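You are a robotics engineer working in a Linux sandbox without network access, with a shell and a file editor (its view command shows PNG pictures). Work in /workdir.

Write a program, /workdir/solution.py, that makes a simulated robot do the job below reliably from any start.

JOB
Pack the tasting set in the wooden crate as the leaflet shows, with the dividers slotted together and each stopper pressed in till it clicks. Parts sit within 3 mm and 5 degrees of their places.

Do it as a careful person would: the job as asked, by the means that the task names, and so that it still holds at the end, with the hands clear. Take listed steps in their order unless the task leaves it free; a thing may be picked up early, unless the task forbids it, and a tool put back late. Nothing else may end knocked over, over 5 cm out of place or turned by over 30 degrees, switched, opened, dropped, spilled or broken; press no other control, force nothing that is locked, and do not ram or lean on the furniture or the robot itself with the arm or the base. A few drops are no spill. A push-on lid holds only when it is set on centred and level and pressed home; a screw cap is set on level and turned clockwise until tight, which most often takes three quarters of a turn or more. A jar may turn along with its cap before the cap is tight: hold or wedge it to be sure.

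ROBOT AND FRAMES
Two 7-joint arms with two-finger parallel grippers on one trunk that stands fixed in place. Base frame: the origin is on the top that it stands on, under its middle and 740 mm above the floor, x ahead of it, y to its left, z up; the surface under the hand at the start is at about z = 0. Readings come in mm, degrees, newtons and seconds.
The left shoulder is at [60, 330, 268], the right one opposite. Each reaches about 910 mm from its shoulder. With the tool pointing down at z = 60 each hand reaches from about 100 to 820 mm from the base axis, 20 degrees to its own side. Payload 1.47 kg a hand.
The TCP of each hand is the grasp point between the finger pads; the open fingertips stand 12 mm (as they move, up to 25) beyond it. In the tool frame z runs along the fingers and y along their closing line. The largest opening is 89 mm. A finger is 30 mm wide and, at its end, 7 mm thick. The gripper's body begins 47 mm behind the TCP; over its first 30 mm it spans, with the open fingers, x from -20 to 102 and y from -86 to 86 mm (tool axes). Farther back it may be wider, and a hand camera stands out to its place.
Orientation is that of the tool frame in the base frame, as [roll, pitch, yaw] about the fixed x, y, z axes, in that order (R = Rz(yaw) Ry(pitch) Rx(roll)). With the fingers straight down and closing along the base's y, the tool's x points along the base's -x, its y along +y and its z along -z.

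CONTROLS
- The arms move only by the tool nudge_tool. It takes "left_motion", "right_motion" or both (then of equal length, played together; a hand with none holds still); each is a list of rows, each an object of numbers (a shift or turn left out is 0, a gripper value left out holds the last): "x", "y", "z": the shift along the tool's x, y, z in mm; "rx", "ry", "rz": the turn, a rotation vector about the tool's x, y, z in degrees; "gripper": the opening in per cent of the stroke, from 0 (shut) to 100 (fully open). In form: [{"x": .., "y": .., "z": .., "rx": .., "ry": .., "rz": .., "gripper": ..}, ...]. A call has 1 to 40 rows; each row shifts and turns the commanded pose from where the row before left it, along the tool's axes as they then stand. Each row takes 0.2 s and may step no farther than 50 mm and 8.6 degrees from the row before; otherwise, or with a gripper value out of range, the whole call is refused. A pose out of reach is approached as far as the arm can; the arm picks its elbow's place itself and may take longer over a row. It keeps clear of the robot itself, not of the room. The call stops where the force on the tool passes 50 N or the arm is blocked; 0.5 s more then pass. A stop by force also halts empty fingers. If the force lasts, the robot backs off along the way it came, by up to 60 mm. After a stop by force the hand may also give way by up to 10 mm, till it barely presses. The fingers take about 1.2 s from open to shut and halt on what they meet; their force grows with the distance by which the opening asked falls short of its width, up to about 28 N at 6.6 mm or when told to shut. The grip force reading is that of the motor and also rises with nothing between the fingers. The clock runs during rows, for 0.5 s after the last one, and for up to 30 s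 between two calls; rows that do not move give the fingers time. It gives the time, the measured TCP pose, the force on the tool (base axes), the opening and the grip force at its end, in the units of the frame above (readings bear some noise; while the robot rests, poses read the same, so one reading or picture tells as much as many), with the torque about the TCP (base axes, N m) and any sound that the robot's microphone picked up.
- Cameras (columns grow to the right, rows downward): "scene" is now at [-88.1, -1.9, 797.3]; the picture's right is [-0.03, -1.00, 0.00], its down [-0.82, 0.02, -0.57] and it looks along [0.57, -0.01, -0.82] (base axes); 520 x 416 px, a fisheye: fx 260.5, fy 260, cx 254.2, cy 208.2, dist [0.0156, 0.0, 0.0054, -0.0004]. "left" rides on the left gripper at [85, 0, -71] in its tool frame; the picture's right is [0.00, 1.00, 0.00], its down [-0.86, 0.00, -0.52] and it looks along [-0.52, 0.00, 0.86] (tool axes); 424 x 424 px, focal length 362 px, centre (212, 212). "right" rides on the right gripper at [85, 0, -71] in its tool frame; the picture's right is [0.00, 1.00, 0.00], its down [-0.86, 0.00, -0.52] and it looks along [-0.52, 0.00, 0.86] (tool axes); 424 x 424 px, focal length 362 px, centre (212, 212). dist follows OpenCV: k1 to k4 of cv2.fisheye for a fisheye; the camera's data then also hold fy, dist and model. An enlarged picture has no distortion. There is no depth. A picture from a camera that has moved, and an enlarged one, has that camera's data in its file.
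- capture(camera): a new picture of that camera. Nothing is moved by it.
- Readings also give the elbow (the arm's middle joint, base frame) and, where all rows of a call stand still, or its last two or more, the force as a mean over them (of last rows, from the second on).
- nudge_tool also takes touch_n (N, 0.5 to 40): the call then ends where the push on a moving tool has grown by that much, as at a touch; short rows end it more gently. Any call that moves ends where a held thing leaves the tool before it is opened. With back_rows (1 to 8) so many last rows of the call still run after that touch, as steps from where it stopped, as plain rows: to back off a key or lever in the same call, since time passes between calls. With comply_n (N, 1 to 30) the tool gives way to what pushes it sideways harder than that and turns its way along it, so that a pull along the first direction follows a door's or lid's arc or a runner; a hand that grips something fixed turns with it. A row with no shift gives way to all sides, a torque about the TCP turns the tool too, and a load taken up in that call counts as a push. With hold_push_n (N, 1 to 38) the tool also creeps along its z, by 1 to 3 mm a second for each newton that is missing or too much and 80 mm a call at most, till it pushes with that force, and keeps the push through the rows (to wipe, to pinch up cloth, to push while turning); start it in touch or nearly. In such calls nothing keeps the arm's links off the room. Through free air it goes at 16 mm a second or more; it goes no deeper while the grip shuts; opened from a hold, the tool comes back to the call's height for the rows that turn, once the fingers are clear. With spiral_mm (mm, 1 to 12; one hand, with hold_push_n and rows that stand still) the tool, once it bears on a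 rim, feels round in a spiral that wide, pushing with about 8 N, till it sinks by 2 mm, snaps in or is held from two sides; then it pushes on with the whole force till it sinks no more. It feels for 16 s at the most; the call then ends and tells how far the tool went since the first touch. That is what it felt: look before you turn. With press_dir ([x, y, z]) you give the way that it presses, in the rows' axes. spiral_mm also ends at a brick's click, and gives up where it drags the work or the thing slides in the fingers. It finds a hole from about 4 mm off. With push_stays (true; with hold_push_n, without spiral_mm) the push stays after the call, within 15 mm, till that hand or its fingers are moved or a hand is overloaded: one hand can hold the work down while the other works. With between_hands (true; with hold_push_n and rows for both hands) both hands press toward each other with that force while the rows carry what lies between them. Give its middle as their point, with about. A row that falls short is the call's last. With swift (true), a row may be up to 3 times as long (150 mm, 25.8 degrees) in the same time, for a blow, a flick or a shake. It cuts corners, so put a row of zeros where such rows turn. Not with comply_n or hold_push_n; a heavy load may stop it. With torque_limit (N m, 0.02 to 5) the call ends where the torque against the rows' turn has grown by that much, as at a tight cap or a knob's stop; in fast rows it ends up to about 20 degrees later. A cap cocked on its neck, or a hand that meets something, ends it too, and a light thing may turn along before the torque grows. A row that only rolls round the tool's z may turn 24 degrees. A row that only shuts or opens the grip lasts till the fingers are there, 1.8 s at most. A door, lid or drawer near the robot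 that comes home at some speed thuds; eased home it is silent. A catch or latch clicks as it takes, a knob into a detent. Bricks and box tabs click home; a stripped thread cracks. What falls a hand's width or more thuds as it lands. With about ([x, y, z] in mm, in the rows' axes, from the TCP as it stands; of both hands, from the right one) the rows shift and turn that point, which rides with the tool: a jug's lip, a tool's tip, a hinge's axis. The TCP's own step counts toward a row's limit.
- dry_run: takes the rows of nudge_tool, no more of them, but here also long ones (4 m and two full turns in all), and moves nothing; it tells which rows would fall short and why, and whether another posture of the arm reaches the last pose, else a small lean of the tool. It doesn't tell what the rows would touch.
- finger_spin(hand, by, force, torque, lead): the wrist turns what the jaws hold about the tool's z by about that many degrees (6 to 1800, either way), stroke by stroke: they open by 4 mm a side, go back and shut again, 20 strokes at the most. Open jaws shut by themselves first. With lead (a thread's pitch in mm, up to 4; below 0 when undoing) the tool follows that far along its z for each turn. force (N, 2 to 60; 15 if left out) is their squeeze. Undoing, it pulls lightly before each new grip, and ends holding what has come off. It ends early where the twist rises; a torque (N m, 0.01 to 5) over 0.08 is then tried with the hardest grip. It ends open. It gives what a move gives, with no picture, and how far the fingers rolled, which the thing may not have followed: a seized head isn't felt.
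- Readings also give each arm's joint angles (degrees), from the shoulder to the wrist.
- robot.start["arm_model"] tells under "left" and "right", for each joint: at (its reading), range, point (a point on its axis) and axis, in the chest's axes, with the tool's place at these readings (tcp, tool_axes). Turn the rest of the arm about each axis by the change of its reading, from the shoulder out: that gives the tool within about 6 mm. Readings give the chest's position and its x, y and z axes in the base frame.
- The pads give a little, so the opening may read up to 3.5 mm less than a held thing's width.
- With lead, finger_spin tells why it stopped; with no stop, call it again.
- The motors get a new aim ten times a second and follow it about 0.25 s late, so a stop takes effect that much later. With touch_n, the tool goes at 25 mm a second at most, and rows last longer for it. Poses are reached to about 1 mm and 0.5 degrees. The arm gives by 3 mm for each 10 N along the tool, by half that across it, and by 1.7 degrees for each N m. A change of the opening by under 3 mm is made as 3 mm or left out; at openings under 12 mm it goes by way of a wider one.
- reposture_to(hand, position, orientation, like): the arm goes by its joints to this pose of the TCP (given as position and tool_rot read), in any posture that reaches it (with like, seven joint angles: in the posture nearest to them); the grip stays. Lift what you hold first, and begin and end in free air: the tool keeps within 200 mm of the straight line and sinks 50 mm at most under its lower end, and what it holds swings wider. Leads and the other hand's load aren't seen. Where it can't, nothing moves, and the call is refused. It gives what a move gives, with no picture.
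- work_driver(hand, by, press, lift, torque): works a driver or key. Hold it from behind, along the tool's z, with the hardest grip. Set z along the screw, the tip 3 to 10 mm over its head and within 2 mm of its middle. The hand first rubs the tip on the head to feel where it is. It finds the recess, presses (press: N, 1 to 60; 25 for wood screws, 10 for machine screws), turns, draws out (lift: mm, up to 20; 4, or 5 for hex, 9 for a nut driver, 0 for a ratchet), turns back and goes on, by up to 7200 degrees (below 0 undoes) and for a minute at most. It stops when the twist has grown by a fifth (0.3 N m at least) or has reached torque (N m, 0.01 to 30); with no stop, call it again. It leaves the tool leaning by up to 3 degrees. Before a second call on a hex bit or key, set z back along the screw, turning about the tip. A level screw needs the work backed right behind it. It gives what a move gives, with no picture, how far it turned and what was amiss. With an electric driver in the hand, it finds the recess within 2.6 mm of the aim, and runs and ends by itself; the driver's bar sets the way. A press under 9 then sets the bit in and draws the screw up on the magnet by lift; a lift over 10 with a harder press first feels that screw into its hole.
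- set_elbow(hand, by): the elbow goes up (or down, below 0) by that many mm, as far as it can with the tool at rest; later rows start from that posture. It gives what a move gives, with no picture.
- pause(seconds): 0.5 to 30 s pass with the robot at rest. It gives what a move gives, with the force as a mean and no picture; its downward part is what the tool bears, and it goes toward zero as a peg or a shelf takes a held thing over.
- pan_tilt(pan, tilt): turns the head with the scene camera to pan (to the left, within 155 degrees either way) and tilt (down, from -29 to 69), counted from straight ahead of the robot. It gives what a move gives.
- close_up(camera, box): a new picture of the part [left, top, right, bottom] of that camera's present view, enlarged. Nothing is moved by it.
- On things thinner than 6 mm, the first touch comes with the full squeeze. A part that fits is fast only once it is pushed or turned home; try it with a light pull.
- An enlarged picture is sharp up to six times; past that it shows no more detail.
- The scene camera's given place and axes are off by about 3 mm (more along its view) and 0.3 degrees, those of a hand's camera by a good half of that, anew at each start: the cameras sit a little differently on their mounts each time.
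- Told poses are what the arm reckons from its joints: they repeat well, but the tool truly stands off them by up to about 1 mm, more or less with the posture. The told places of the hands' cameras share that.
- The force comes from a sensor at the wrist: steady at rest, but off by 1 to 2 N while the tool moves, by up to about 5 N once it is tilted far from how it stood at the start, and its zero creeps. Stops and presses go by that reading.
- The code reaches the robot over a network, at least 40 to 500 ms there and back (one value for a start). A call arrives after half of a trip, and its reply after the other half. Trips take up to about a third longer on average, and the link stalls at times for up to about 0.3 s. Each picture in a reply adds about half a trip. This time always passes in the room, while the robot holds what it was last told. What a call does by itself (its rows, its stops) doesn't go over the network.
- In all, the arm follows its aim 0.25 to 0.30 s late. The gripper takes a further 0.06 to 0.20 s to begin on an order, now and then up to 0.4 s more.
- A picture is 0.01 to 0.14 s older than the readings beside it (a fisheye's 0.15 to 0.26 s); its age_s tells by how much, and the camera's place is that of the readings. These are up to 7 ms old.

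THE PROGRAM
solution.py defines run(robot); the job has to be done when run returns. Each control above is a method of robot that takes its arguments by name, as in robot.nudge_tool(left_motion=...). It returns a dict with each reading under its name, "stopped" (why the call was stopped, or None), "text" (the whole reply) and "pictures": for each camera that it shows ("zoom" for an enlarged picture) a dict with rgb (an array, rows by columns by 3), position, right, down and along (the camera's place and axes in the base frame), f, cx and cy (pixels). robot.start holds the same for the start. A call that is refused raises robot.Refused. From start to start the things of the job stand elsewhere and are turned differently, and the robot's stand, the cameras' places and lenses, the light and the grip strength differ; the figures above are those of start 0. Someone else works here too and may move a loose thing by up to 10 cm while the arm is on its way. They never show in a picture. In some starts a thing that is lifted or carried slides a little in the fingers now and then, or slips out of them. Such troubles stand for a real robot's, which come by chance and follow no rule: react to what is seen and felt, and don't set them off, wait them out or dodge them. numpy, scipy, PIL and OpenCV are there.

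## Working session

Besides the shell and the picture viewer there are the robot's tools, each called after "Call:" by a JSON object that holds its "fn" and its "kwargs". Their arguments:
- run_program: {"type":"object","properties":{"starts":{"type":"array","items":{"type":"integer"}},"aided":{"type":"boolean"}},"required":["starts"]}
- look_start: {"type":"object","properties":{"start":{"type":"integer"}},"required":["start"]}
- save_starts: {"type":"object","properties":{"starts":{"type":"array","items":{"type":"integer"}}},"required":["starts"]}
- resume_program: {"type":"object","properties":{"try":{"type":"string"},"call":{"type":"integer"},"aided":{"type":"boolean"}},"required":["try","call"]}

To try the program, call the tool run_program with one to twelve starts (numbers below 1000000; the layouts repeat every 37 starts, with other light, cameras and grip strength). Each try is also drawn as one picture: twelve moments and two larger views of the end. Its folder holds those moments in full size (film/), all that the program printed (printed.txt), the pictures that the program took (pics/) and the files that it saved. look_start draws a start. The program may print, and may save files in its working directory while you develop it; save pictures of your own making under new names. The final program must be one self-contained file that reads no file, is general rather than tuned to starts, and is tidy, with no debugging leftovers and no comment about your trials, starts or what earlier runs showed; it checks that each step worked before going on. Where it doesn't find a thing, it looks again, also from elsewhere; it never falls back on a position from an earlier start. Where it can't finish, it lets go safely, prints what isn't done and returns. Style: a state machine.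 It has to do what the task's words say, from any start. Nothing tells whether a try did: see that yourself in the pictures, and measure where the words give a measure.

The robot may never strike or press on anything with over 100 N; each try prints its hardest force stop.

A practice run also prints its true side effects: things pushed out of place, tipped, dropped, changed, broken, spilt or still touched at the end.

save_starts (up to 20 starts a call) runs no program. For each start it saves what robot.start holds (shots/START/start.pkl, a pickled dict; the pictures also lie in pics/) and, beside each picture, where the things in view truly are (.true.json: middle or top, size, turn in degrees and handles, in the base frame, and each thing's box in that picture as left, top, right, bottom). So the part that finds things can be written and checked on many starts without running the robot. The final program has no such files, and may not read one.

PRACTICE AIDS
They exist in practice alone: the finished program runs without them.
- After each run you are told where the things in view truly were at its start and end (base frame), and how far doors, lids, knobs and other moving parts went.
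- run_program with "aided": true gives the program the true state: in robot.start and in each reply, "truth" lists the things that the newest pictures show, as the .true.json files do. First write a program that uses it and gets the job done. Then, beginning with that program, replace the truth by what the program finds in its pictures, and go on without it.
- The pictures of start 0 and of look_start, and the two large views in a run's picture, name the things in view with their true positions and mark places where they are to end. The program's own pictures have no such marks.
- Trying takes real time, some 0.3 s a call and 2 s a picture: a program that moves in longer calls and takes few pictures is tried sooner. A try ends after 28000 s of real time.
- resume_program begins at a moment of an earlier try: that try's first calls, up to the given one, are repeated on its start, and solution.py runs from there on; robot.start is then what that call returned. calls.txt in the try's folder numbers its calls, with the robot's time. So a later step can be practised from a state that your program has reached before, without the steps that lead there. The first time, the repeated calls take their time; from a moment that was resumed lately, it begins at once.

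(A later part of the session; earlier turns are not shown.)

```bash
cd /workdir && ls && wc -l src/*
```

```text
base.py
build.py
cases.py
cl.py
collect.py
dev.py
devtail.py
ed.py
exp.py
kin.py
lg.sh
ov.py
pic.py
pics
replay.py
runs
shots
sm.py
solution.py
src
start0
tmp
tools.py
   129 src/a_geometry.py
   146 src/b_view.py
   164 src/c_robot.py
   137 src/d_fixtures.py
   321 src/e_solids.py
    81 src/f_dividers.py
   142 src/g_world.py
   251 src/h_plan.py
   183 src/i_arm.py
   692 src/j_job.py
  2246 total
```

```bash
cd /workdir && cat src/a_geometry.py src/b_view.py src/c_robot.py
```

```text
"""Packs the tasting set in the wooden crate, as the leaflet shows.

The program is a state machine (class Job, at the end). Things are found by fitting their
known shapes to the pictures, every grasp is planned against a model of the table, and each
step is checked by sight and by feel before the next one begins.
Lengths are in mm, in the robot's base frame; angles are in radians unless said otherwise.
"""
import math
from collections import Counter
from copy import copy
from dataclasses import dataclass, replace
from functools import lru_cache
from itertools import product

import cv2
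import numpy as np
from scipy.spatial import cKDTree
from scipy.spatial.transform import Rotation

# ---------------------------------------------------------------- geometry

X, Y, Z = np.eye(3)
rad = math.radians


def unit(v):
    return v / np.maximum(np.linalg.norm(v, axis=-1, keepdims=True), 1e-9)


def dot(a, b):
    return (a * b).sum(-1)


def dist(a, b=0.0):
    return float(np.linalg.norm(np.subtract(a, b)))


def wrap(angle):
    return (angle + math.pi) % (2 * math.pi) - math.pi


def turn(rotvec):
    """Rotation matrices of rotation vectors (..., 3)."""
    v = np.asarray(rotvec, float)
    return Rotation.from_rotvec(v.reshape(-1, 3)).as_matrix().reshape(v.shape[:-1] + (3, 3))


def rotvec(matrix):
    m = np.asarray(matrix)
    return Rotation.from_matrix(m.reshape(-1, 3, 3)).as_rotvec().reshape(m.shape[:-1])


def about_z(angle):
    return turn(np.multiply.outer(angle, Z))


def heading(angle):
    return np.stack([np.cos(angle), np.sin(angle), np.zeros_like(angle)], -1)


def between(a, b):
    """The least rotation that takes direction a to direction b."""
    axis = np.cross(a, b)
    return turn(unit(axis) * math.atan2(dist(axis), a @ b))


@dataclass
class Pose:
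    p: np.ndarray
    R: np.ndarray

    def __matmul__(self, other):
        return Pose(self.p + self.R @ other.p, self.R @ other.R)

    def inverse(self):
        return Pose(-self.R.T @ self.p, self.R.T)

    def out(self, points):
        """Points of this frame, in the frame around it."""
        return np.asarray(points, float) @ self.R.T + self.p

    def into(self, points):
        return (np.asarray(points, float) - self.p) @ self.R

    def shifted(self, shift):
        return Pose(self.p + shift, self.R)

    def at_height(self, z):
        return self.shifted((z - self.p[2]) * Z)

    def towards(self, other, part):
        return Pose(self.p + part * (other.p - self.p), self.R @ turn(part * rotvec(self.R.T @ other.R)))

    def angle_to(self, other):
        return dist(rotvec(self.R.T @ other.R))

    @property
    def yaw(self):
        return math.atan2(self.R[1, 0], self.R[0, 0])


def flat_pose(x, y, z, yaw):
    return Pose(np.array([x, y, z], float), about_z(yaw))


def box_distance(points, half):
    """How far points lie outside a box around the origin; inside it, below zero."""
    outside = np.abs(points) - half
    return np.linalg.norm(outside.clip(0), axis=-1) + outside.max(-1).clip(None, 0)


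def maximise(score, start, spread, rounds=8, size=80):
    """Cross-entropy search; score takes a batch of parameter rows. Gives the best row and its score."""
    rng = np.random.default_rng(0)
    best, mean = np.array(start, float), np.array(start, float)
    spread = np.array(spread, float)
    cover, top = np.eye(len(spread)), -np.inf
    for _ in range(rounds):
        steps = rng.standard_normal((size, len(spread))) @ np.linalg.cholesky(cover).T
        rows = np.vstack([best, mean, mean + steps * spread])
        values = score(rows)
        order = np.argsort(-values)
        best, top = rows[order[0]], values[order[0]]
        elite = rows[order[:max(8, size // 6)]]
        steps = (elite - mean) / np.maximum(spread, 1e-9)
        cover = 0.25 * cover + 0.75 * steps.T @ steps / len(elite) + 1e-9 * np.eye(len(spread))
        mean = elite.mean(0)
    return best, float(top)


# ---------------------------------------------------------------- pictures

WOOD_HUE = np.array([0.22, -0.38])      # log(R/G) and log(B/G) of the table top in white light
COLOURS = ("orange", "green", "blue")   # the crate's rows, from the front
# How brightness and hue change wherever such a colour lies over any background.
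TINTS = {"orange": (-0.15, 1.0, 0.0), "green": (-0.15, -0.9, -0.3), "blue": (-0.15, -0.5, 0.7), "brown": (-0.5, 0.6, 0.3)}


def ramp(value, low, high):
    return np.clip((value - low) / (high - low), 0, 1)


def log_colour(rgb, blur):
    """Channels: brightness, log(R/G), log(B/G)."""
    L = np.log(cv2.GaussianBlur(rgb.astype(np.float32), (0, 0), blur) + 6)
    return np.dstack([L.mean(2), L[..., 0] - L[..., 1], L[..., 2] - L[..., 1]])


def colour_cast(rgb):
    """How far the table's colour in a picture is from its colour in white light."""
    hue = log_colour(rgb, 2.0)[..., 1:].reshape(-1, 2)
    centre = WOOD_HUE
    for reach in (0.22, 0.15, 0.1, 0.1):
        near = np.linalg.norm(hue - centre, axis=1) < reach
        if near.sum() > 500:
            centre = np.median(hue[near], axis=0)
    return centre - WOOD_HUE


class View:
    """A picture with its camera; maps of it are worked out when they are needed, and kept for a while."""

    def __init__(self, picture, cast=(0.0, 0.0)):
        self.rgb, self.cast = picture["rgb"], np.float32(cast)
        self.pose = Pose(np.array(picture["position"], float),
                         np.column_stack([picture["right"], picture["down"], picture["along"]]))
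        self.f, self.centre = picture["f"], np.array([picture["cx"], picture["cy"]], float)
        self.fisheye = picture["dist"] if picture.get("model") == "fisheye" else None
        self.free = np.ones(self.rgb.shape[:2], np.float32)    # 0 where the robot hides the view

    def project(self, points):
        q = self.pose.into(points)
        if self.fisheye is None:
            return self.centre + self.f * q[..., :2] / np.maximum(q[..., 2:], 1.0)
        r = np.linalg.norm(q[..., :2], axis=-1, keepdims=True)
        angle = np.arctan2(r, q[..., 2:])
        angle = angle * (1 + sum(k * angle ** (2 * i + 2) for i, k in enumerate(self.fisheye)))
        return self.centre + self.f * angle * q[..., :2] / np.maximum(r, 1e-9)

    def on_level(self, pixels, z):
        """Where the rays of these pixels meet the height z."""
        q = (np.asarray(pixels, float) - self.centre) / self.f
        ray = np.concatenate([q, np.ones_like(q[..., :1])], -1) @ self.pose.R.T
        return self.pose.p + ray * (z - self.pose.p[2]) / np.minimum(ray[..., 2:], -1e-3)

    def pixel_size(self, point):
        return max(self.pose.into(point)[2], 1.0) / self.f

    @staticmethod
    def read(image, pixels, border=cv2.BORDER_CONSTANT):
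        """The image's values at pixels (..., 2), interpolated."""
        flat = np.float32(pixels).reshape(-1, 2) - 0.5
        padded = np.pad(flat, ((0, -len(flat) % 1024), (0, 0))).reshape(-1, 1024, 2)
        values = cv2.remap(image, padded, None, cv2.INTER_LINEAR, borderMode=border)
        return values.reshape((-1,) + image.shape[2:])[:len(flat)].reshape(pixels.shape[:-1] + image.shape[2:])

    def at(self, image, points):
        return self.read(image, self.project(points))

    @lru_cache(32)
    def colour(self, blur):
        return log_colour(self.rgb, blur) - np.float32([0, *self.cast])

    @lru_cache(20)
    def greyness(self, blur):
        _, red, blue = cv2.split(self.colour(0.8))
        return cv2.GaussianBlur(ramp(blue - red, -0.45, -0.28), (0, 0), blur)

    @lru_cache(64)
    def mask(self, name):
        """How much each pixel (0 to 1) looks like that material."""
        light, red, blue = cv2.split(self.colour(0.8))
        if name == "blue":
            return ramp(blue - 0.6 * red, 0.17, 0.37) * ramp(blue, 0.1, 0.2) * ramp(light, 3.0, 3.3)
        if name == "green":
            return ramp(np.minimum(-red - 0.6 * blue - 0.1, -2 * red + 0.05), 0.08, 0.3) * ramp(-blue, -0.05, 0.1)
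        if name == "orange":
            return ramp(np.maximum(red + blue, red - 0.48), -0.08, 0.0) * ramp(red, 0.1, 0.2) * ramp(-blue, 0.05, 0.15)
        if name == "brown":
            around = cv2.resize(cv2.medianBlur(np.uint8(40 * light[::4, ::4]), 25), light.shape[::-1]) / np.float32(40)
            return (ramp(red + blue + 0.3 * np.clip(around - light - 0.2, 0, 0.7), -0.06, 0.01)
                    * ramp(red, 0.06, 0.13) * ramp(-red, -0.6, -0.5) * ramp(-blue, -0.05, 0.03))
        if name == "cork":
            speckle = cv2.GaussianBlur(np.abs(log_colour(self.rgb, 0.5) - log_colour(self.rgb, 1.6))[..., 0], (0, 0), 1.5)
            return ramp(speckle - np.median(speckle), 0.005, 0.06)
        return ramp(-blue, 0.6, 0.75) * ramp(-red, -0.36, -0.28) * ramp(red, -0.02, 0.06)    # yellow

    def sees(self, points):
        return self.at(self.free, points)

    def hide(self, points):
        """Mark the convex hull of these points as hidden."""
        points = points[self.pose.into(points)[:, 2] > 15]
        if len(points) > 2:
            corners = np.clip(self.project(points), -3000, 3000).astype(np.int32)
            cv2.fillConvexPoly(self.free, cv2.convexHull(corners), 0.0)

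    def steps(self, image, points, normals, reach):
        """The image's step, from outside to inside, across edges at points with outward normals."""
        here = self.project(points)
        across = reach * unit(self.project(points + 0.5 * normals) - here)
        step = (self.read(image, here - across, cv2.BORDER_REPLICATE)
                - self.read(image, here + across, cv2.BORDER_REPLICATE))
        seen = self.read(self.free, here)
        return step * (seen[..., None] if image.ndim == 3 else seen)


def line(a, b, normal, spacing):
    """Rows of a point and its outward normal along an edge from a to b."""
    a, b = np.array(a, float), np.array(b, float)
    count = max(2, round(dist(a, b) / spacing))
    points = a + np.outer((np.arange(count) + 0.5) / count, b - a)
    return np.hstack([points, np.tile(np.array(normal, float), (count, 1))])


def mirrored(edges, axis):
    flip = np.ones(6)
    flip[[axis, axis + 3]] = -1
    return np.vstack([edges, edges * flip])


def placed(edges, p, R):
    """Edge points and normals for a batch of poses."""
    return edges[:, :3] @ R.swapaxes(-1, -2) + p[..., None, :], edges[:, 3:] @ R.swapaxes(-1, -2)


def soft(step, scale):
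    """A step, levelled off so that a few strong edges don't outweigh the rest."""
    return step / (np.abs(step) + scale)


def strength(step, scale=0.25):
    """The levelled size of a colour step."""
    return soft(np.sqrt(step[..., 0] ** 2 + 4 * (step[..., 1] ** 2 + step[..., 2] ** 2)), scale)


# ---------------------------------------------------------------- the robot's own shape

SIDE = {"left": -1, "right": 1}
JOINT_LOW = np.radians([-175, -116, -175, -3, -175, -95, -175])
JOINT_HIGH = np.radians([175, 118, 175, 181, 175, 178, 175])
STROKE = 88.8
CAMERA_AT = np.array([85.3, 0.0, -70.6])     # in the tool frame
CAMERA_DIP = rad(58.84)                      # below level, with the tool pointing down
FINGERS_DOWN = np.diag([-1.0, 1.0, -1.0])


def tool_down(yaw, lean=0.0):
    return about_z(yaw) @ turn(lean * Y) @ FINGERS_DOWN


def shoulder(hand):
    return np.array([60.0, -330.0 * SIDE[hand], 268.0])


def forward(hand, q):
    """TCP, tool axes, joint places and joint axes for joint angles (..., 7)."""
    links = [shoulder(hand), (0, 0, 0), (0, 0, 293), (52.5, 0, 0), (-77.5, 0, 342.5), (0, 0, 0), (-76, 0, 97)]
    R = np.broadcast_to(np.eye(3), q.shape[:-1] + (3, 3))
    p, places, axes = 0.0, [], []
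    for i, link in enumerate(links):
        axis = Y if i % 2 else SIDE[hand] * Z
        p = p + R @ np.array(link, float)
        places.append(p)
        axes.append(R @ axis)
        R = R @ turn(q[..., i, None] * axis)
    return p + 149.8 * R[..., 2], R * [-1, -1, 1], np.stack(places, -2), np.stack(axes, -2)


def joint_margin(q):
    return np.minimum(q - JOINT_LOW, JOINT_HIGH - q).min(-1)


def follow(hand, q, p, R, steps=8):
    """The joints that a straight move to (p, R) ends in, kept off their limits, and how far it falls short."""
    p0, R0, _, _ = forward(hand, q)
    swing = rotvec(R @ R0.swapaxes(-1, -2))
    for part in [*np.linspace(0, 1, steps + 1)[1:], 1, 1, 1]:
        tcp, tool, places, axes = forward(hand, q)
        error = np.concatenate([p0 + part * (p - p0) - tcp,
                                300 * rotvec(turn(part * swing) @ R0 @ tool.swapaxes(-1, -2))], -1)
        J = np.concatenate([np.cross(axes, tcp[..., None, :] - places), 300 * axes], -1)
        solver = J @ np.linalg.inv(J.swapaxes(-1, -2) @ J + 60 * np.eye(6))
        relief = np.clip(q, JOINT_LOW + rad(18), JOINT_HIGH - rad(18)) - q
        step = relief + (solver @ (error - (relief[..., None, :] @ J)[..., 0, :])[..., None])[..., 0]
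        step *= np.minimum(1, 0.5 / np.abs(step).max(-1, keepdims=True).clip(1e-9))
        q = np.clip(q + step, JOINT_LOW + rad(2), JOINT_HIGH - rad(2))
    return q, np.linalg.norm(error, axis=-1)


def posture(hand, p, R, flipped=False):
    """An elbow-up posture for tool poses, and how far it falls short. With the wrist flipped, it reaches nearer in."""
    reach = p - 200 * R[..., 2] - shoulder(hand)
    azimuth = np.arctan2(reach[..., 1], reach[..., 0])
    yaw = np.arctan2(-R[..., 1, 0] - R[..., 0, 1], R[..., 1, 1] - R[..., 0, 0])
    seed = np.radians([80, -25, -80, 140, 150, -45, 15] if flipped else [0, -25, 0, 125, 0, 80, 180])
    q = np.broadcast_to(seed, azimuth.shape + (7,)).copy()
    q[..., 0] += SIDE[hand] * azimuth
    q[..., 6] = wrap(q[..., 6] + SIDE[hand] * (azimuth - yaw)).clip(-rad(165), rad(165))
    return follow(hand, q, p, R, 10)


def is_flipped(q):
    return abs(q[4]) > rad(125)


def tip_reach(gap):
    """How far the fingertips stand beyond the TCP."""
    return math.sqrt(55 ** 2 - (35.5 - (STROKE - gap) / 2) ** 2) - 30.3


def box_points(xs, ys, zs, spacing):
    """Points on the faces of a box."""
    ticks = [np.linspace(a, b, max(2, math.ceil(abs(b - a) / spacing) + 1)) for a, b in (xs, ys, zs)]
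    grid = np.stack(np.meshgrid(*ticks, indexing="ij"), -1)
    face = np.ones(grid.shape[:3], bool)
    face[1:-1, 1:-1, 1:-1] = False
    return grid[face]


def balls(points, radius=0.0):
    return np.column_stack([points, np.broadcast_to(radius, len(points))])


def finger_parts(gap):
    """The convex parts of one finger, each as balls (x, y, z, radius) in the tool frame."""
    y, tip = gap / 2, tip_reach(gap)
    elbow = [np.interp(gap, [0, 44, STROKE], v) for v in ([46, 64, 79], [-45, -53, -70])]
    link = [(x, *yz) for yz in np.linspace((y + 11, tip - 46), elbow, 7) for x in (-4, 4)]
    return [balls(box_points((-15.5, 15.5), (y, y + 7), (tip - 43, tip), 8)),
            balls(box_points((-9, 9), (y + 7, y + 13.5), (tip - 43, tip - 10), 9)),
            balls(link, 7.5)]


def finger_balls(gap):
    finger = np.vstack(finger_parts(gap))
    return np.vstack([finger, finger * [1, -1, 1, 1]])


def hand_balls(gap):
    body = [(x * w, y, z, 10) for z, w in ((-57, 13), (-80, 17), (-105, 21), (-135, 24))
            for x in (-1, 1) for y in (-41, -20, 0, 20, 41)]
    back = [(-41, y, z, 11) for y in (-9, 9) for z in (-93, -112)]
    camera = [(96, 0, -84, 20), (75, 0, -101, 8), (55, 0, -114, 8)]
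    wrist = [(0, 0, z, 44) for z in (-170, -205, -245)] + [(0, y, -172, 13) for y in (-48, 48)]
    return np.vstack([finger_balls(gap), body, back, camera, wrist])


def arm_balls(hand, q):
    """Balls along the forearm and wrist for postures (..., 7)."""
    places = forward(hand, q)[2]
    elbow, wrist, flange = places[..., 3, :], places[..., 4, :], places[..., 6, :]
    centres = np.stack([elbow + t * (wrist - elbow) for t in (0, 0.3, 0.55, 0.8, 1)] + [(wrist + flange) / 2], -2)
    return centres, np.array([85, 80, 75, 70, 65, 50.0])


def hide_robot(view, joints, tools, gaps, own=None):
    """Mark what the arms, the fingers and the head's mast hide in a view."""
    around = unit(box_points((-1, 1), (-1, 1), (-1, 1), 1))

    def capsule(a, b, radius):
        for t in np.linspace(0, 1, 5)[:-1]:
            view.hide(np.vstack([a + (b - a) * s + radius * around for s in (t, t + 0.25)]))
    view.hide(box_points((-100, 76), (-28, 28), (95, 108), 200))
    view.hide(np.vstack([53 * heading(np.linspace(0, 6.3, 16)) + z * Z for z in (0, 60)]))
    capsule(np.array([-20.0, 0, 110]), np.array([-90.0, 0, 520]), 22)
    for hand in SIDE:
        places, axes = forward(hand, joints[hand])[2:]
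        foot = shoulder(hand) * [1, 1, 0]
        view.hide(np.vstack([foot + r * heading(np.linspace(0, 6.3, 16)) + z * Z for r, z in ((66, 0), (56, 230))]))
        capsule(places[1] - 55 * axes[1], places[1] + 55 * axes[1], 68)
        capsule(places[1], places[3], 85)
        for part in finger_parts(gaps[hand]):
            for flip in (1, -1):
                hull = (part[:, None, :3] + (part[:, None, 3:] + 0.4) * around).reshape(-1, 3)
                view.hide(tools[hand].out(hull * [1, flip, 1]))
        if hand != own:
            capsule(places[3], places[4], 80)
            capsule(places[4], tools[hand].out([0, 0, -95]), 62)
            capsule(tools[hand].out([30, 0, -125]), tools[hand].out([96, 0, -84]), 20)


def calibrate_mount(views):
    """The shift of a hand's camera, found from the outline of its open fingers. Views are in the tool frame."""
    y = STROKE / 2
    edges = mirrored(np.vstack([line((11, y + 0.7, 12), (-10, y + 0.7, 12), (0, -0.7, 0.7), 1.2),
                                line((-15, y + 0.2, 6), (-15, y + 0.25, -15), (-0.7, -0.7, 0), 1.2),
                                line((16, y + 6.7, 9), (16, y + 6.7, 2), Y, 0.6),
                                line((14.2, y + 3, 11.5), (14.2, y + 6, 11.5), Z, 0.2)]), 1)

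    def score(shifts, blur):
        points, total = edges[:, :3] - shifts[:, None], 0
        for view in views:
            step = view.steps(view.colour(blur), points, edges[:, 3:], 1.3 * blur + 0.3)
            total = total + (strength(step, 0.4) - 0.5 * soft(step[..., 0], 0.4)).mean(1)
        return total / len(views)
    shift, _ = maximise(lambda s: score(s, 2.5), [0, 0, 0], [1.8] * 3, 7, 200)
    return maximise(lambda s: score(s, 0.8), shift, [0.4] * 3)
```

```bash
cd /workdir && cat src/d_fixtures.py src/f_dividers.py src/g_world.py
```

```text
# ---------------------------------------------------------------- crate, mat, leaflet and stand

MAT_HALF, MAT_TOP = np.array([400.0, 150.0]), 9.0
CRATE_HALF, CRATE_INSIDE = np.array([122.5, 92.0]), np.array([112.5, 84.0])
CRATE_HEIGHT, CRATE_FLOOR, PITCH = 52.0, 6.0, 57.0
RIM, FLOOR = MAT_TOP + CRATE_HEIGHT, MAT_TOP + CRATE_FLOOR
STAND_HALF, STAND_HEIGHT, STAND_PITCH = np.array([76.0, 15.0]), 15.0, 55.0
LEAFLET_HALF_WIDTH, LEAFLET_LENGTH, LEAFLET_SLOPE = 210.0, 297.0, rad(59)
LEAFLET_UP = np.array([0, math.cos(LEAFLET_SLOPE), math.sin(LEAFLET_SLOPE)])


def rectangle(half, z, spacing, outward=1):
    """Its edges; the short sides are sampled more densely, so that they count about as much as the long ones."""
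    a, b = half
    return np.vstack([mirrored(line((-a, b, z), (a, b, z), outward * Y, spacing), 1),
                      mirrored(line((a, -b, z), (a, b, z), outward * X, spacing * max(b / a, 0.35)), 0)])


def flat_poses(rows, z):
    """Places and turns for rows of x, y and yaw."""
    return np.column_stack([rows[:, :2], np.full(len(rows), z)]), about_z(rows[:, 2])


def grid_search(score, xs, ys, yaws):
    rows = np.stack(np.meshgrid(xs, ys, yaws), -1).reshape(-1, 3)
    values = np.concatenate([score(part) for part in np.array_split(rows, len(rows) // 4000 + 1)])
    return rows[values.argmax()]


def reach_for(view, point, mm):
    """A blur and an edge reach, in pixels, for detail of about this size."""
    blur = min((0.8, 1.6, 3.2, 6.4), key=lambda b: abs(math.log(b * 1.5 * view.pixel_size(point) / mm)))
    return blur, 1.5 * blur


def grey_steps(views, edges, p, R, mm):
    """How much greyer than their surround these outlines are."""
    points, normals = placed(edges, p, R)
    total = 0
    for view in views:
        blur, reach = reach_for(view, p[0], mm)
        total = total + view.steps(view.greyness(blur), points, normals, reach).mean(1)
    return total / len(views)


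def bright_steps(views, edges, p, R, mm):
    """How clearly these edges show as those of a bright, flat top."""
    points, normals = placed(edges, p, R)
    total = 0
    for view in views:
        blur, reach = reach_for(view, p[0], mm)
        step = view.steps(view.colour(blur), points, normals, reach)
        total = total + (0.5 * strength(step) + 0.5 * soft(step[..., 0], 0.25)).mean(1)
    return total / len(views)


def fit_flat(score, start, z, sizes, arm):
    """Fit x, y and yaw from coarse to fine; arm is the thing's half length."""
    for mm in sizes:
        start, value = maximise(lambda rows: score(*flat_poses(rows, z), mm), start, [mm, mm, mm / arm], 6, 60)
    return flat_pose(start[0], start[1], z, start[2]), value


def as_row(pose):
    return [pose.p[0], pose.p[1], pose.yaw]


MAT_EDGES = rectangle(MAT_HALF, MAT_TOP, 40)
CRATE_EDGES = np.vstack([rectangle(CRATE_HALF, CRATE_HEIGHT, 6), rectangle(CRATE_INSIDE, CRATE_HEIGHT, 6, -1)])
STAND_EDGES = rectangle(STAND_HALF, STAND_HEIGHT, 5)
LEAFLET_EDGES = np.vstack([line((-LEAFLET_HALF_WIDTH, 0, 3), (LEAFLET_HALF_WIDTH, 0, 3), -LEAFLET_UP, 20),
                           mirrored(line(LEAFLET_HALF_WIDTH * X, LEAFLET_HALF_WIDTH * X + 200 * LEAFLET_UP, X, 10), 0)])


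def fit_crate(views, guess, sizes=(2.5, 0.8), edges=CRATE_EDGES):
    """The crate's frame, and the score of the part of its edges that is in view."""
    pose, value = fit_flat(lambda p, R, mm: bright_steps(views, edges, p, R, mm), as_row(guess), MAT_TOP, sizes, 100)
    return pose, value / max(np.mean([view.sees(pose.out(edges[:, :3])) for view in views]), 0.1)


def find_crate(views):
    """The crate's frame: x runs along its rows to the leaflet's right, y to the back row."""
    row = grid_search(lambda rows: bright_steps(views, CRATE_EDGES[::5], *flat_poses(rows, MAT_TOP), 6),
                      np.arange(200, 520, 8), np.arange(-220, 300, 8), np.radians(np.arange(-160, 20, 6)))
    return fit_crate(views, flat_pose(row[0], row[1], MAT_TOP, row[2]), (4, 1.5))


def find_mat(views):
    row = grid_search(lambda rows: grey_steps(views, MAT_EDGES, *flat_poses(rows, 0), 10),
                      np.arange(200, 520, 10), np.arange(-220, 300, 10), np.radians(np.arange(-102, -77, 2)))
    return fit_mat(views, flat_pose(row[0], row[1], 0, row[2]))


def fit_mat(views, guess):
    return fit_flat(lambda p, R, mm: grey_steps(views, MAT_EDGES, p, R, mm), as_row(guess), 0, (5, 2), 300)


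def find_leaflet(views, mat):
    """The frame at the middle of the leaning leaflet's lower edge, behind the mat."""
    def score(p, R, mm):
        return grey_steps(views, LEAFLET_EDGES, p, R, mm) + 0.5 * bright_steps(views, LEAFLET_EDGES, p, R, mm)
    x, y, _ = mat.out([0, MAT_HALF[1], 0])
    row = grid_search(lambda rows: score(*flat_poses(rows, 0), 6), x + np.arange(-10, 80, 6),
                      y + np.arange(-100, 100, 6), mat.yaw + np.radians(np.arange(-12, 13, 2)))
    return fit_flat(score, row, 0, (4, 1.5), 200)


def find_stand(views, mat):
    """The wooden block with holes for the stoppers, near the mat's front edge."""
    def score(p, R, mm):
        return bright_steps(views, STAND_EDGES, p, R, mm) - 0.5 * grey_steps(views, STAND_EDGES, p, R, mm)
    x, y, _ = mat.out([0, -MAT_HALF[1], 0])
    row = grid_search(lambda rows: score(*flat_poses(rows, MAT_TOP), 4), x + np.arange(10, 46, 4),
                      y + np.arange(-120, 120, 4), mat.yaw + np.radians([-4, 0, 4]))
    return fit_flat(score, row, MAT_TOP, (3, 1), 70)


def stand_holes(stand):
    return stand.out([(x, 0, STAND_HEIGHT) for x in (-STAND_PITCH, 0, STAND_PITCH)])


def register(views, crate, mat):
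    """The correction of the scene camera's pose that makes it agree with the hand cameras."""
    eye = views[0].pose
    sigma = np.array([3, 3, 4, rad(0.3), rad(0.3), rad(0.3)])

    def score(rows, mm):
        R = eye.R @ turn(-rows[:, 3:]) @ eye.R.T
        moved = [((R @ (pose.p - eye.out(rows[:, :3]))[..., None])[..., 0] + eye.p, R @ pose.R)
                 for pose in (crate, mat)]
        return (bright_steps(views, CRATE_EDGES, *moved[0], mm) + grey_steps(views, MAT_EDGES, *moved[1], mm)
                - 0.002 * ((rows / sigma) ** 2).sum(1))
    row, _ = maximise(lambda rows: score(rows, 4), np.zeros(6), sigma, 8, 150)
    row, _ = maximise(lambda rows: score(rows, 1.5), row, 0.4 * sigma, 10, 150)
    return eye @ Pose(row[:3], turn(row[3:])) @ eye.inverse()


# ---------------------------------------------------------------- dividers

LONG, SHORT, DIVIDER_HEIGHT, DIVIDER_THICKNESS, SLOT_MOUTH = 231.0, 166.0, 45.0, 3.0, 10.0
DIVIDER_FIT = 0.25   # the score of a divider that is really there


def top_edges(length, spacing):
    """The long edges of a divider's top. Its frame lies at the middle of its foot, with x along it."""
    edges = mirrored(line((-length / 2, DIVIDER_THICKNESS / 2, DIVIDER_HEIGHT),
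                          (length / 2, DIVIDER_THICKNESS / 2, DIVIDER_HEIGHT), Y, spacing), 1)
    from_slot = np.abs(edges[:, :1] - [-PITCH, 0, PITCH]).min(1)
    return edges[from_slot > SLOT_MOUTH / 2] if length == LONG else edges


def divider_score(views, length, p, R, mm):
    """How clearly a standing divider shows: by its bright top, and by its ends against the mat."""
    x, top = length / 2, DIVIDER_HEIGHT
    tips = mirrored(line((x, -1, top), (x, 1, top), X, 0.7), 0)
    ends = mirrored(line((x, 0, 8), (x, 0, top), X, 4), 0)
    return (0.6 * bright_steps(views, top_edges(length, 4 * max(mm, 2)), p, R, min(mm, 2))
            + 0.15 * bright_steps(views, tips, p, R, mm) - 0.25 * grey_steps(views, ends, p, R, mm))


@dataclass(eq=False)
class Divider:
    length: float
    pose: Pose

    def __str__(self):
        return "long divider" if self.length == LONG else "short divider"

    @property
    def p(self):
        return self.pose.p

    def frames(self, _):
        return self.pose.R @ about_z(np.array([0, math.pi]))

    def moved(self, pose):
        return replace(self, pose=pose @ self.pose)

    def skin(self):
        return self.pose.out(box_points((-self.length / 2, self.length / 2), (0, 0), (0, DIVIDER_HEIGHT), 15))

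    def distance(self, points):
        return box_distance(self.pose.into(points) - DIVIDER_HEIGHT / 2 * Z,
                            np.array([self.length, DIVIDER_THICKNESS, DIVIDER_HEIGHT]) / 2)


def fit_divider(views, divider, sizes=(2.0, 0.8)):
    pose, value = fit_flat(lambda p, R, mm: divider_score(views, divider.length, p, R, mm),
                           as_row(divider.pose), MAT_TOP, sizes, 100)
    return replace(divider, pose=pose), value


def find_dividers(views, mat, lengths):
    """The dividers of these lengths that stand in the rack, on the left part of the mat."""
    rows = np.stack(np.meshgrid(np.arange(-330, -200, 6.0), np.arange(-130, 150, 1.5), np.radians([-2, 0, 2])), -1).reshape(-1, 3)
    rows = np.column_stack([mat.out(rows * [1, 1, 0])[:, :2], rows[:, 2] + mat.yaw])
    scores = {length: divider_score(views, length, *flat_poses(rows, MAT_TOP), 4) for length in (SHORT, LONG)}
    free, pairs = np.ones(len(rows), bool), []
    for _ in lengths:
        x, y, yaw = rows[free][(scores[SHORT] + scores[LONG])[free].argmax()]
        aside = np.abs(flat_pose(x, y, 0, yaw).into(rows)[:, 1])
        starts = {length: rows[aside < 6][scores[length][aside < 6].argmax()] for length in scores}
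        pairs.append({length: fit_divider(views, Divider(length, flat_pose(x, y, MAT_TOP, yaw)), (4, 2, 0.8))
                      for length, (x, y, yaw) in starts.items()})
        free &= aside > 25
    pairs.sort(key=lambda pair: pair[LONG][1] - pair[SHORT][1])
    fits = [pair[length] for pair, length in zip(pairs, sorted(lengths))]
    return [divider for divider, value in fits if value > DIVIDER_FIT]


DIVIDER_SEATS = ([Divider(LONG, flat_pose(0, y, CRATE_FLOOR, 0)) for y in (PITCH / 2, -PITCH / 2)]
                 + [Divider(SHORT, flat_pose(x, 0, CRATE_FLOOR, math.pi / 2)) for x in (0, PITCH, -PITCH)])


def grid_edges(seats):
    """The edges of the crate's rim and of the dividers that sit in it."""
    return np.vstack([CRATE_EDGES] + [np.hstack(placed(top_edges(seat.length, 7), seat.pose.p, seat.pose.R)) for seat in seats])


# ---------------------------------------------------------------- the table as a whole

def place(shape, colour, column):
    """Where a solid is to end, in the crate's frame."""
    x, y = (column - 1.5) * PITCH, (COLOURS.index(colour) - 1) * PITCH
    return Solid(shape, colour, np.array([x, y, CRATE_FLOOR + shape.half]), Z)


def stopper_on(bottle, pressed=False):
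    """A stopper in the bottle's mouth; it stands a little proud till it is pressed in."""
    return Solid(STOPPER, "brown", bottle.along(BOTTLE.half + STOPPER.half - CORK_LENGTH + (not pressed)), bottle.axis)


BOTTLE_PLACES = [place(BOTTLE, colour, 0) for colour in COLOURS]
GLASS_PLACES = [place(GLASS, colour, column) for colour in COLOURS for column in (1, 2, 3)]
TABLE = ((-60, -620), (690, 420))
WALL_X, RAIL_HEIGHT = 700.0, 21.0
AMPLE = 15.0        # more room than this makes no difference


def block_distance(pose, half, height, points):
    return box_distance(pose.into(points), np.append(half, height))


def rod_distance(a, b, radius, points):
    a, b = np.array(a, float), np.array(b, float)
    part = ((points - a) @ (b - a) / dist(a, b) ** 2).clip(0, 1)
    return np.linalg.norm(points - a - part[..., None] * (b - a), axis=-1) - radius


def post_distance(x, y, radius, height, points):
    side, top = np.hypot(points[..., 0] - x, points[..., 1] - y) - radius, points[..., 2] - height
    return np.hypot(side.clip(0), top.clip(0)) + np.maximum(side, top).clip(None, 0)


def find_cloth(views):
    """Points that fill the yellow cloth: those that no view shows as anything else."""
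    grid = np.stack(np.meshgrid(np.arange(0, 700, 6.0), np.arange(-760, -150, 6.0), np.arange(3, 64, 6.0)), -1).reshape(-1, 3)
    yellow = other = 0
    for view in views:
        cloth = cv2.morphologyEx(view.mask("yellow"), cv2.MORPH_CLOSE, np.ones((9, 9)))
        glass = sum(view.mask(name) for name in COLOURS)
        yellow = yellow + view.at(cloth * view.free, grid)
        other = other + view.at((1 - cloth - glass).clip(0) * view.free, grid)
    return grid[(yellow > 1.5) & (other < 0.5)]


class World:
    """What is known of the things on the table."""

    def __init__(self):
        self.mat = self.crate = self.stand = self.rack = self.leaflet = flat_pose(5000, 0, 0, 0)    # not seen yet
        self.cloth = None
        self.racked, self.loose = [], []            # dividers and solids still to be packed
        self.seated = []                            # the filled ones of DIVIDER_SEATS
        self.packed = {}                            # place: the solid in it, in the crate's frame
        self.corked, self.pressed = set(), set()    # places of bottles

    def contents(self):
        solids = {place: solid.moved(self.crate) for place, solid in self.packed.items()}
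        return [*solids.values()] + [stopper_on(solids[place]) for place in solids if place in self.corked]

    def unseen(self):
        """The shapes and colours of the solids that are neither packed nor known to lie about."""
        wanted = Counter([(place.shape, place.colour) for place in BOTTLE_PLACES + GLASS_PLACES if place not in self.packed]
                         + [(STOPPER, "brown")] * (len(BOTTLE_PLACES) - len(self.corked)))
        return wanted - Counter((solid.shape, solid.colour) for solid in self.loose)

    def free_seats(self):
        return [seat for seat in DIVIDER_SEATS if seat not in self.seated]

    def places_for(self, solid):
        """The free places for a solid, the nearest first; a stopper's are those of the open bottles."""
        if solid.shape is STOPPER:
            return [place for place in reversed(BOTTLE_PLACES) if place in self.packed and place not in self.corked]
        free = [place for place in BOTTLE_PLACES + GLASS_PLACES
                if place not in self.packed and (place.shape, place.colour) == (solid.shape, solid.colour)]
        return sorted(free, key=lambda place: dist(self.crate.out(place.p), solid.p) > PITCH / 2)

    def ground(self, points, upright=True):
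        """The height of what a thing would rest on at these places; only upright ones go into holes and cells."""
        flat = points * [1, 1, 0]

        def on(pose, half):
            return (np.abs(pose.into(flat)[..., :2]) < half).all(-1)
        in_hole = np.linalg.norm(flat[..., None, :2] - stand_holes(self.stand)[:, :2], axis=-1).min(-1) < 13
        return np.select([in_hole & upright, on(self.stand, STAND_HALF), on(self.crate, CRATE_INSIDE), on(self.mat, MAT_HALF)],
                         [MAT_TOP + STAND_HEIGHT - CORK_LENGTH + 1, MAT_TOP + STAND_HEIGHT, FLOOR if upright else RIM - 1, MAT_TOP], 0.0)

    def wood_distance(self, points):
        return np.minimum(block_distance(self.crate, CRATE_HALF, CRATE_HEIGHT, points),
                          block_distance(self.stand, STAND_HALF, STAND_HEIGHT, points))

    def room(self, centres, radii, without=None, enough=AMPLE):
        """How far balls are from everything but the table, the mat, the crate and the stand."""
        x, y, z = np.moveaxis(self.leaflet.into(centres), -1, 0)
        leaflet = np.maximum.reduce([np.abs(x) - LEAFLET_HALF_WIDTH - 3, z * LEAFLET_UP[1] - y * LEAFLET_UP[2] - 3,
                                     y - 190, z - LEAFLET_LENGTH * LEAFLET_UP[2] - 5])
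        room = np.minimum.reduce(
            [leaflet, WALL_X - centres[..., 0], block_distance(self.rack, (45, 100), RAIL_HEIGHT, centres),
             post_distance(0, 0, 53, 57, centres), box_distance(centres - [0, 0, 104], np.array([80, 30, 12])),
             rod_distance((-20, 0, 60), (-130, 0, 750), 33, centres)]
            + [post_distance(*shoulder(hand)[:2], *size, centres) for hand in SIDE for size in ((68, 18), (64, 330))]) - radii
        radii = np.broadcast_to(radii, room.shape)
        low = centres[..., 2] - radii < 130 + enough
        points, sizes, nearest = centres[low], radii[low], room[low]
        for thing in self.racked + self.loose + self.contents():
            if without is None or dist(thing.p[:2], without.p[:2]) > 8:
                near = np.linalg.norm(points - thing.p, axis=-1) - sizes < enough + (125 if isinstance(thing, Divider) else 55)
                if near.any():
                    nearest[near] = np.minimum(nearest[near], thing.distance(points[near]) - sizes[near])
        if self.cloth is not None:
            near = box_distance(points - (self.cloth.mins + self.cloth.maxes) / 2, (self.cloth.maxes - self.cloth.mins) / 2) - sizes < enough
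            nearest[near] = np.minimum(nearest[near], self.cloth.query(points[near])[0] - sizes[near])
        room[low] = nearest
        return room.clip(None, enough)

    def clearance(self, centres, radii, without=None):
        """The least room of each set of balls. Flat, firm things are known well, so less room is needed there."""
        firm = np.minimum.reduce([centres[..., 2], block_distance(self.mat, MAT_HALF, MAT_TOP, centres), self.wood_distance(centres)])
        return np.minimum(4 * (firm - radii - 1.2), self.room(centres, radii, without)).min(-1)

    def spots(self, without, count, shun=None):
        """Free, level places on which a thing can be set down, away from the one to shun."""
        grid = np.stack(np.meshgrid(np.arange(140, 620, 15.0), np.arange(-520, 420, 15.0), [0.0]), -1).reshape(-1, 3)
        grid[:, 2] = self.ground(grid)
        level = np.ptp(self.ground(grid[:, None] + 36 * heading(np.arange(8) * math.pi / 4)), axis=1) < 1
        room = np.minimum(self.room(grid + 15 * Z, 0.0, without, 100.0), self.wood_distance(grid))
        merit = np.where(level & (room > 45), room - 0.1 * np.linalg.norm(grid - [330, -200, 0], axis=1), -np.inf)
        if shun is not None:
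            merit[np.linalg.norm(grid - shun.p, axis=1) < 200] = -np.inf
        spots = []
        while len(spots) < count and merit.max() > -np.inf:
            spots.append(grid[merit.argmax()])
            merit[np.linalg.norm(grid - spots[-1], axis=1) < 100] = -np.inf
        return spots

    def skyline(self):
        """A height that no loose thing reaches, wherever someone may have put it."""
        return max([RIM] + [MAT_TOP + 2 * solid.shape.half for solid in self.loose]) + 8
```

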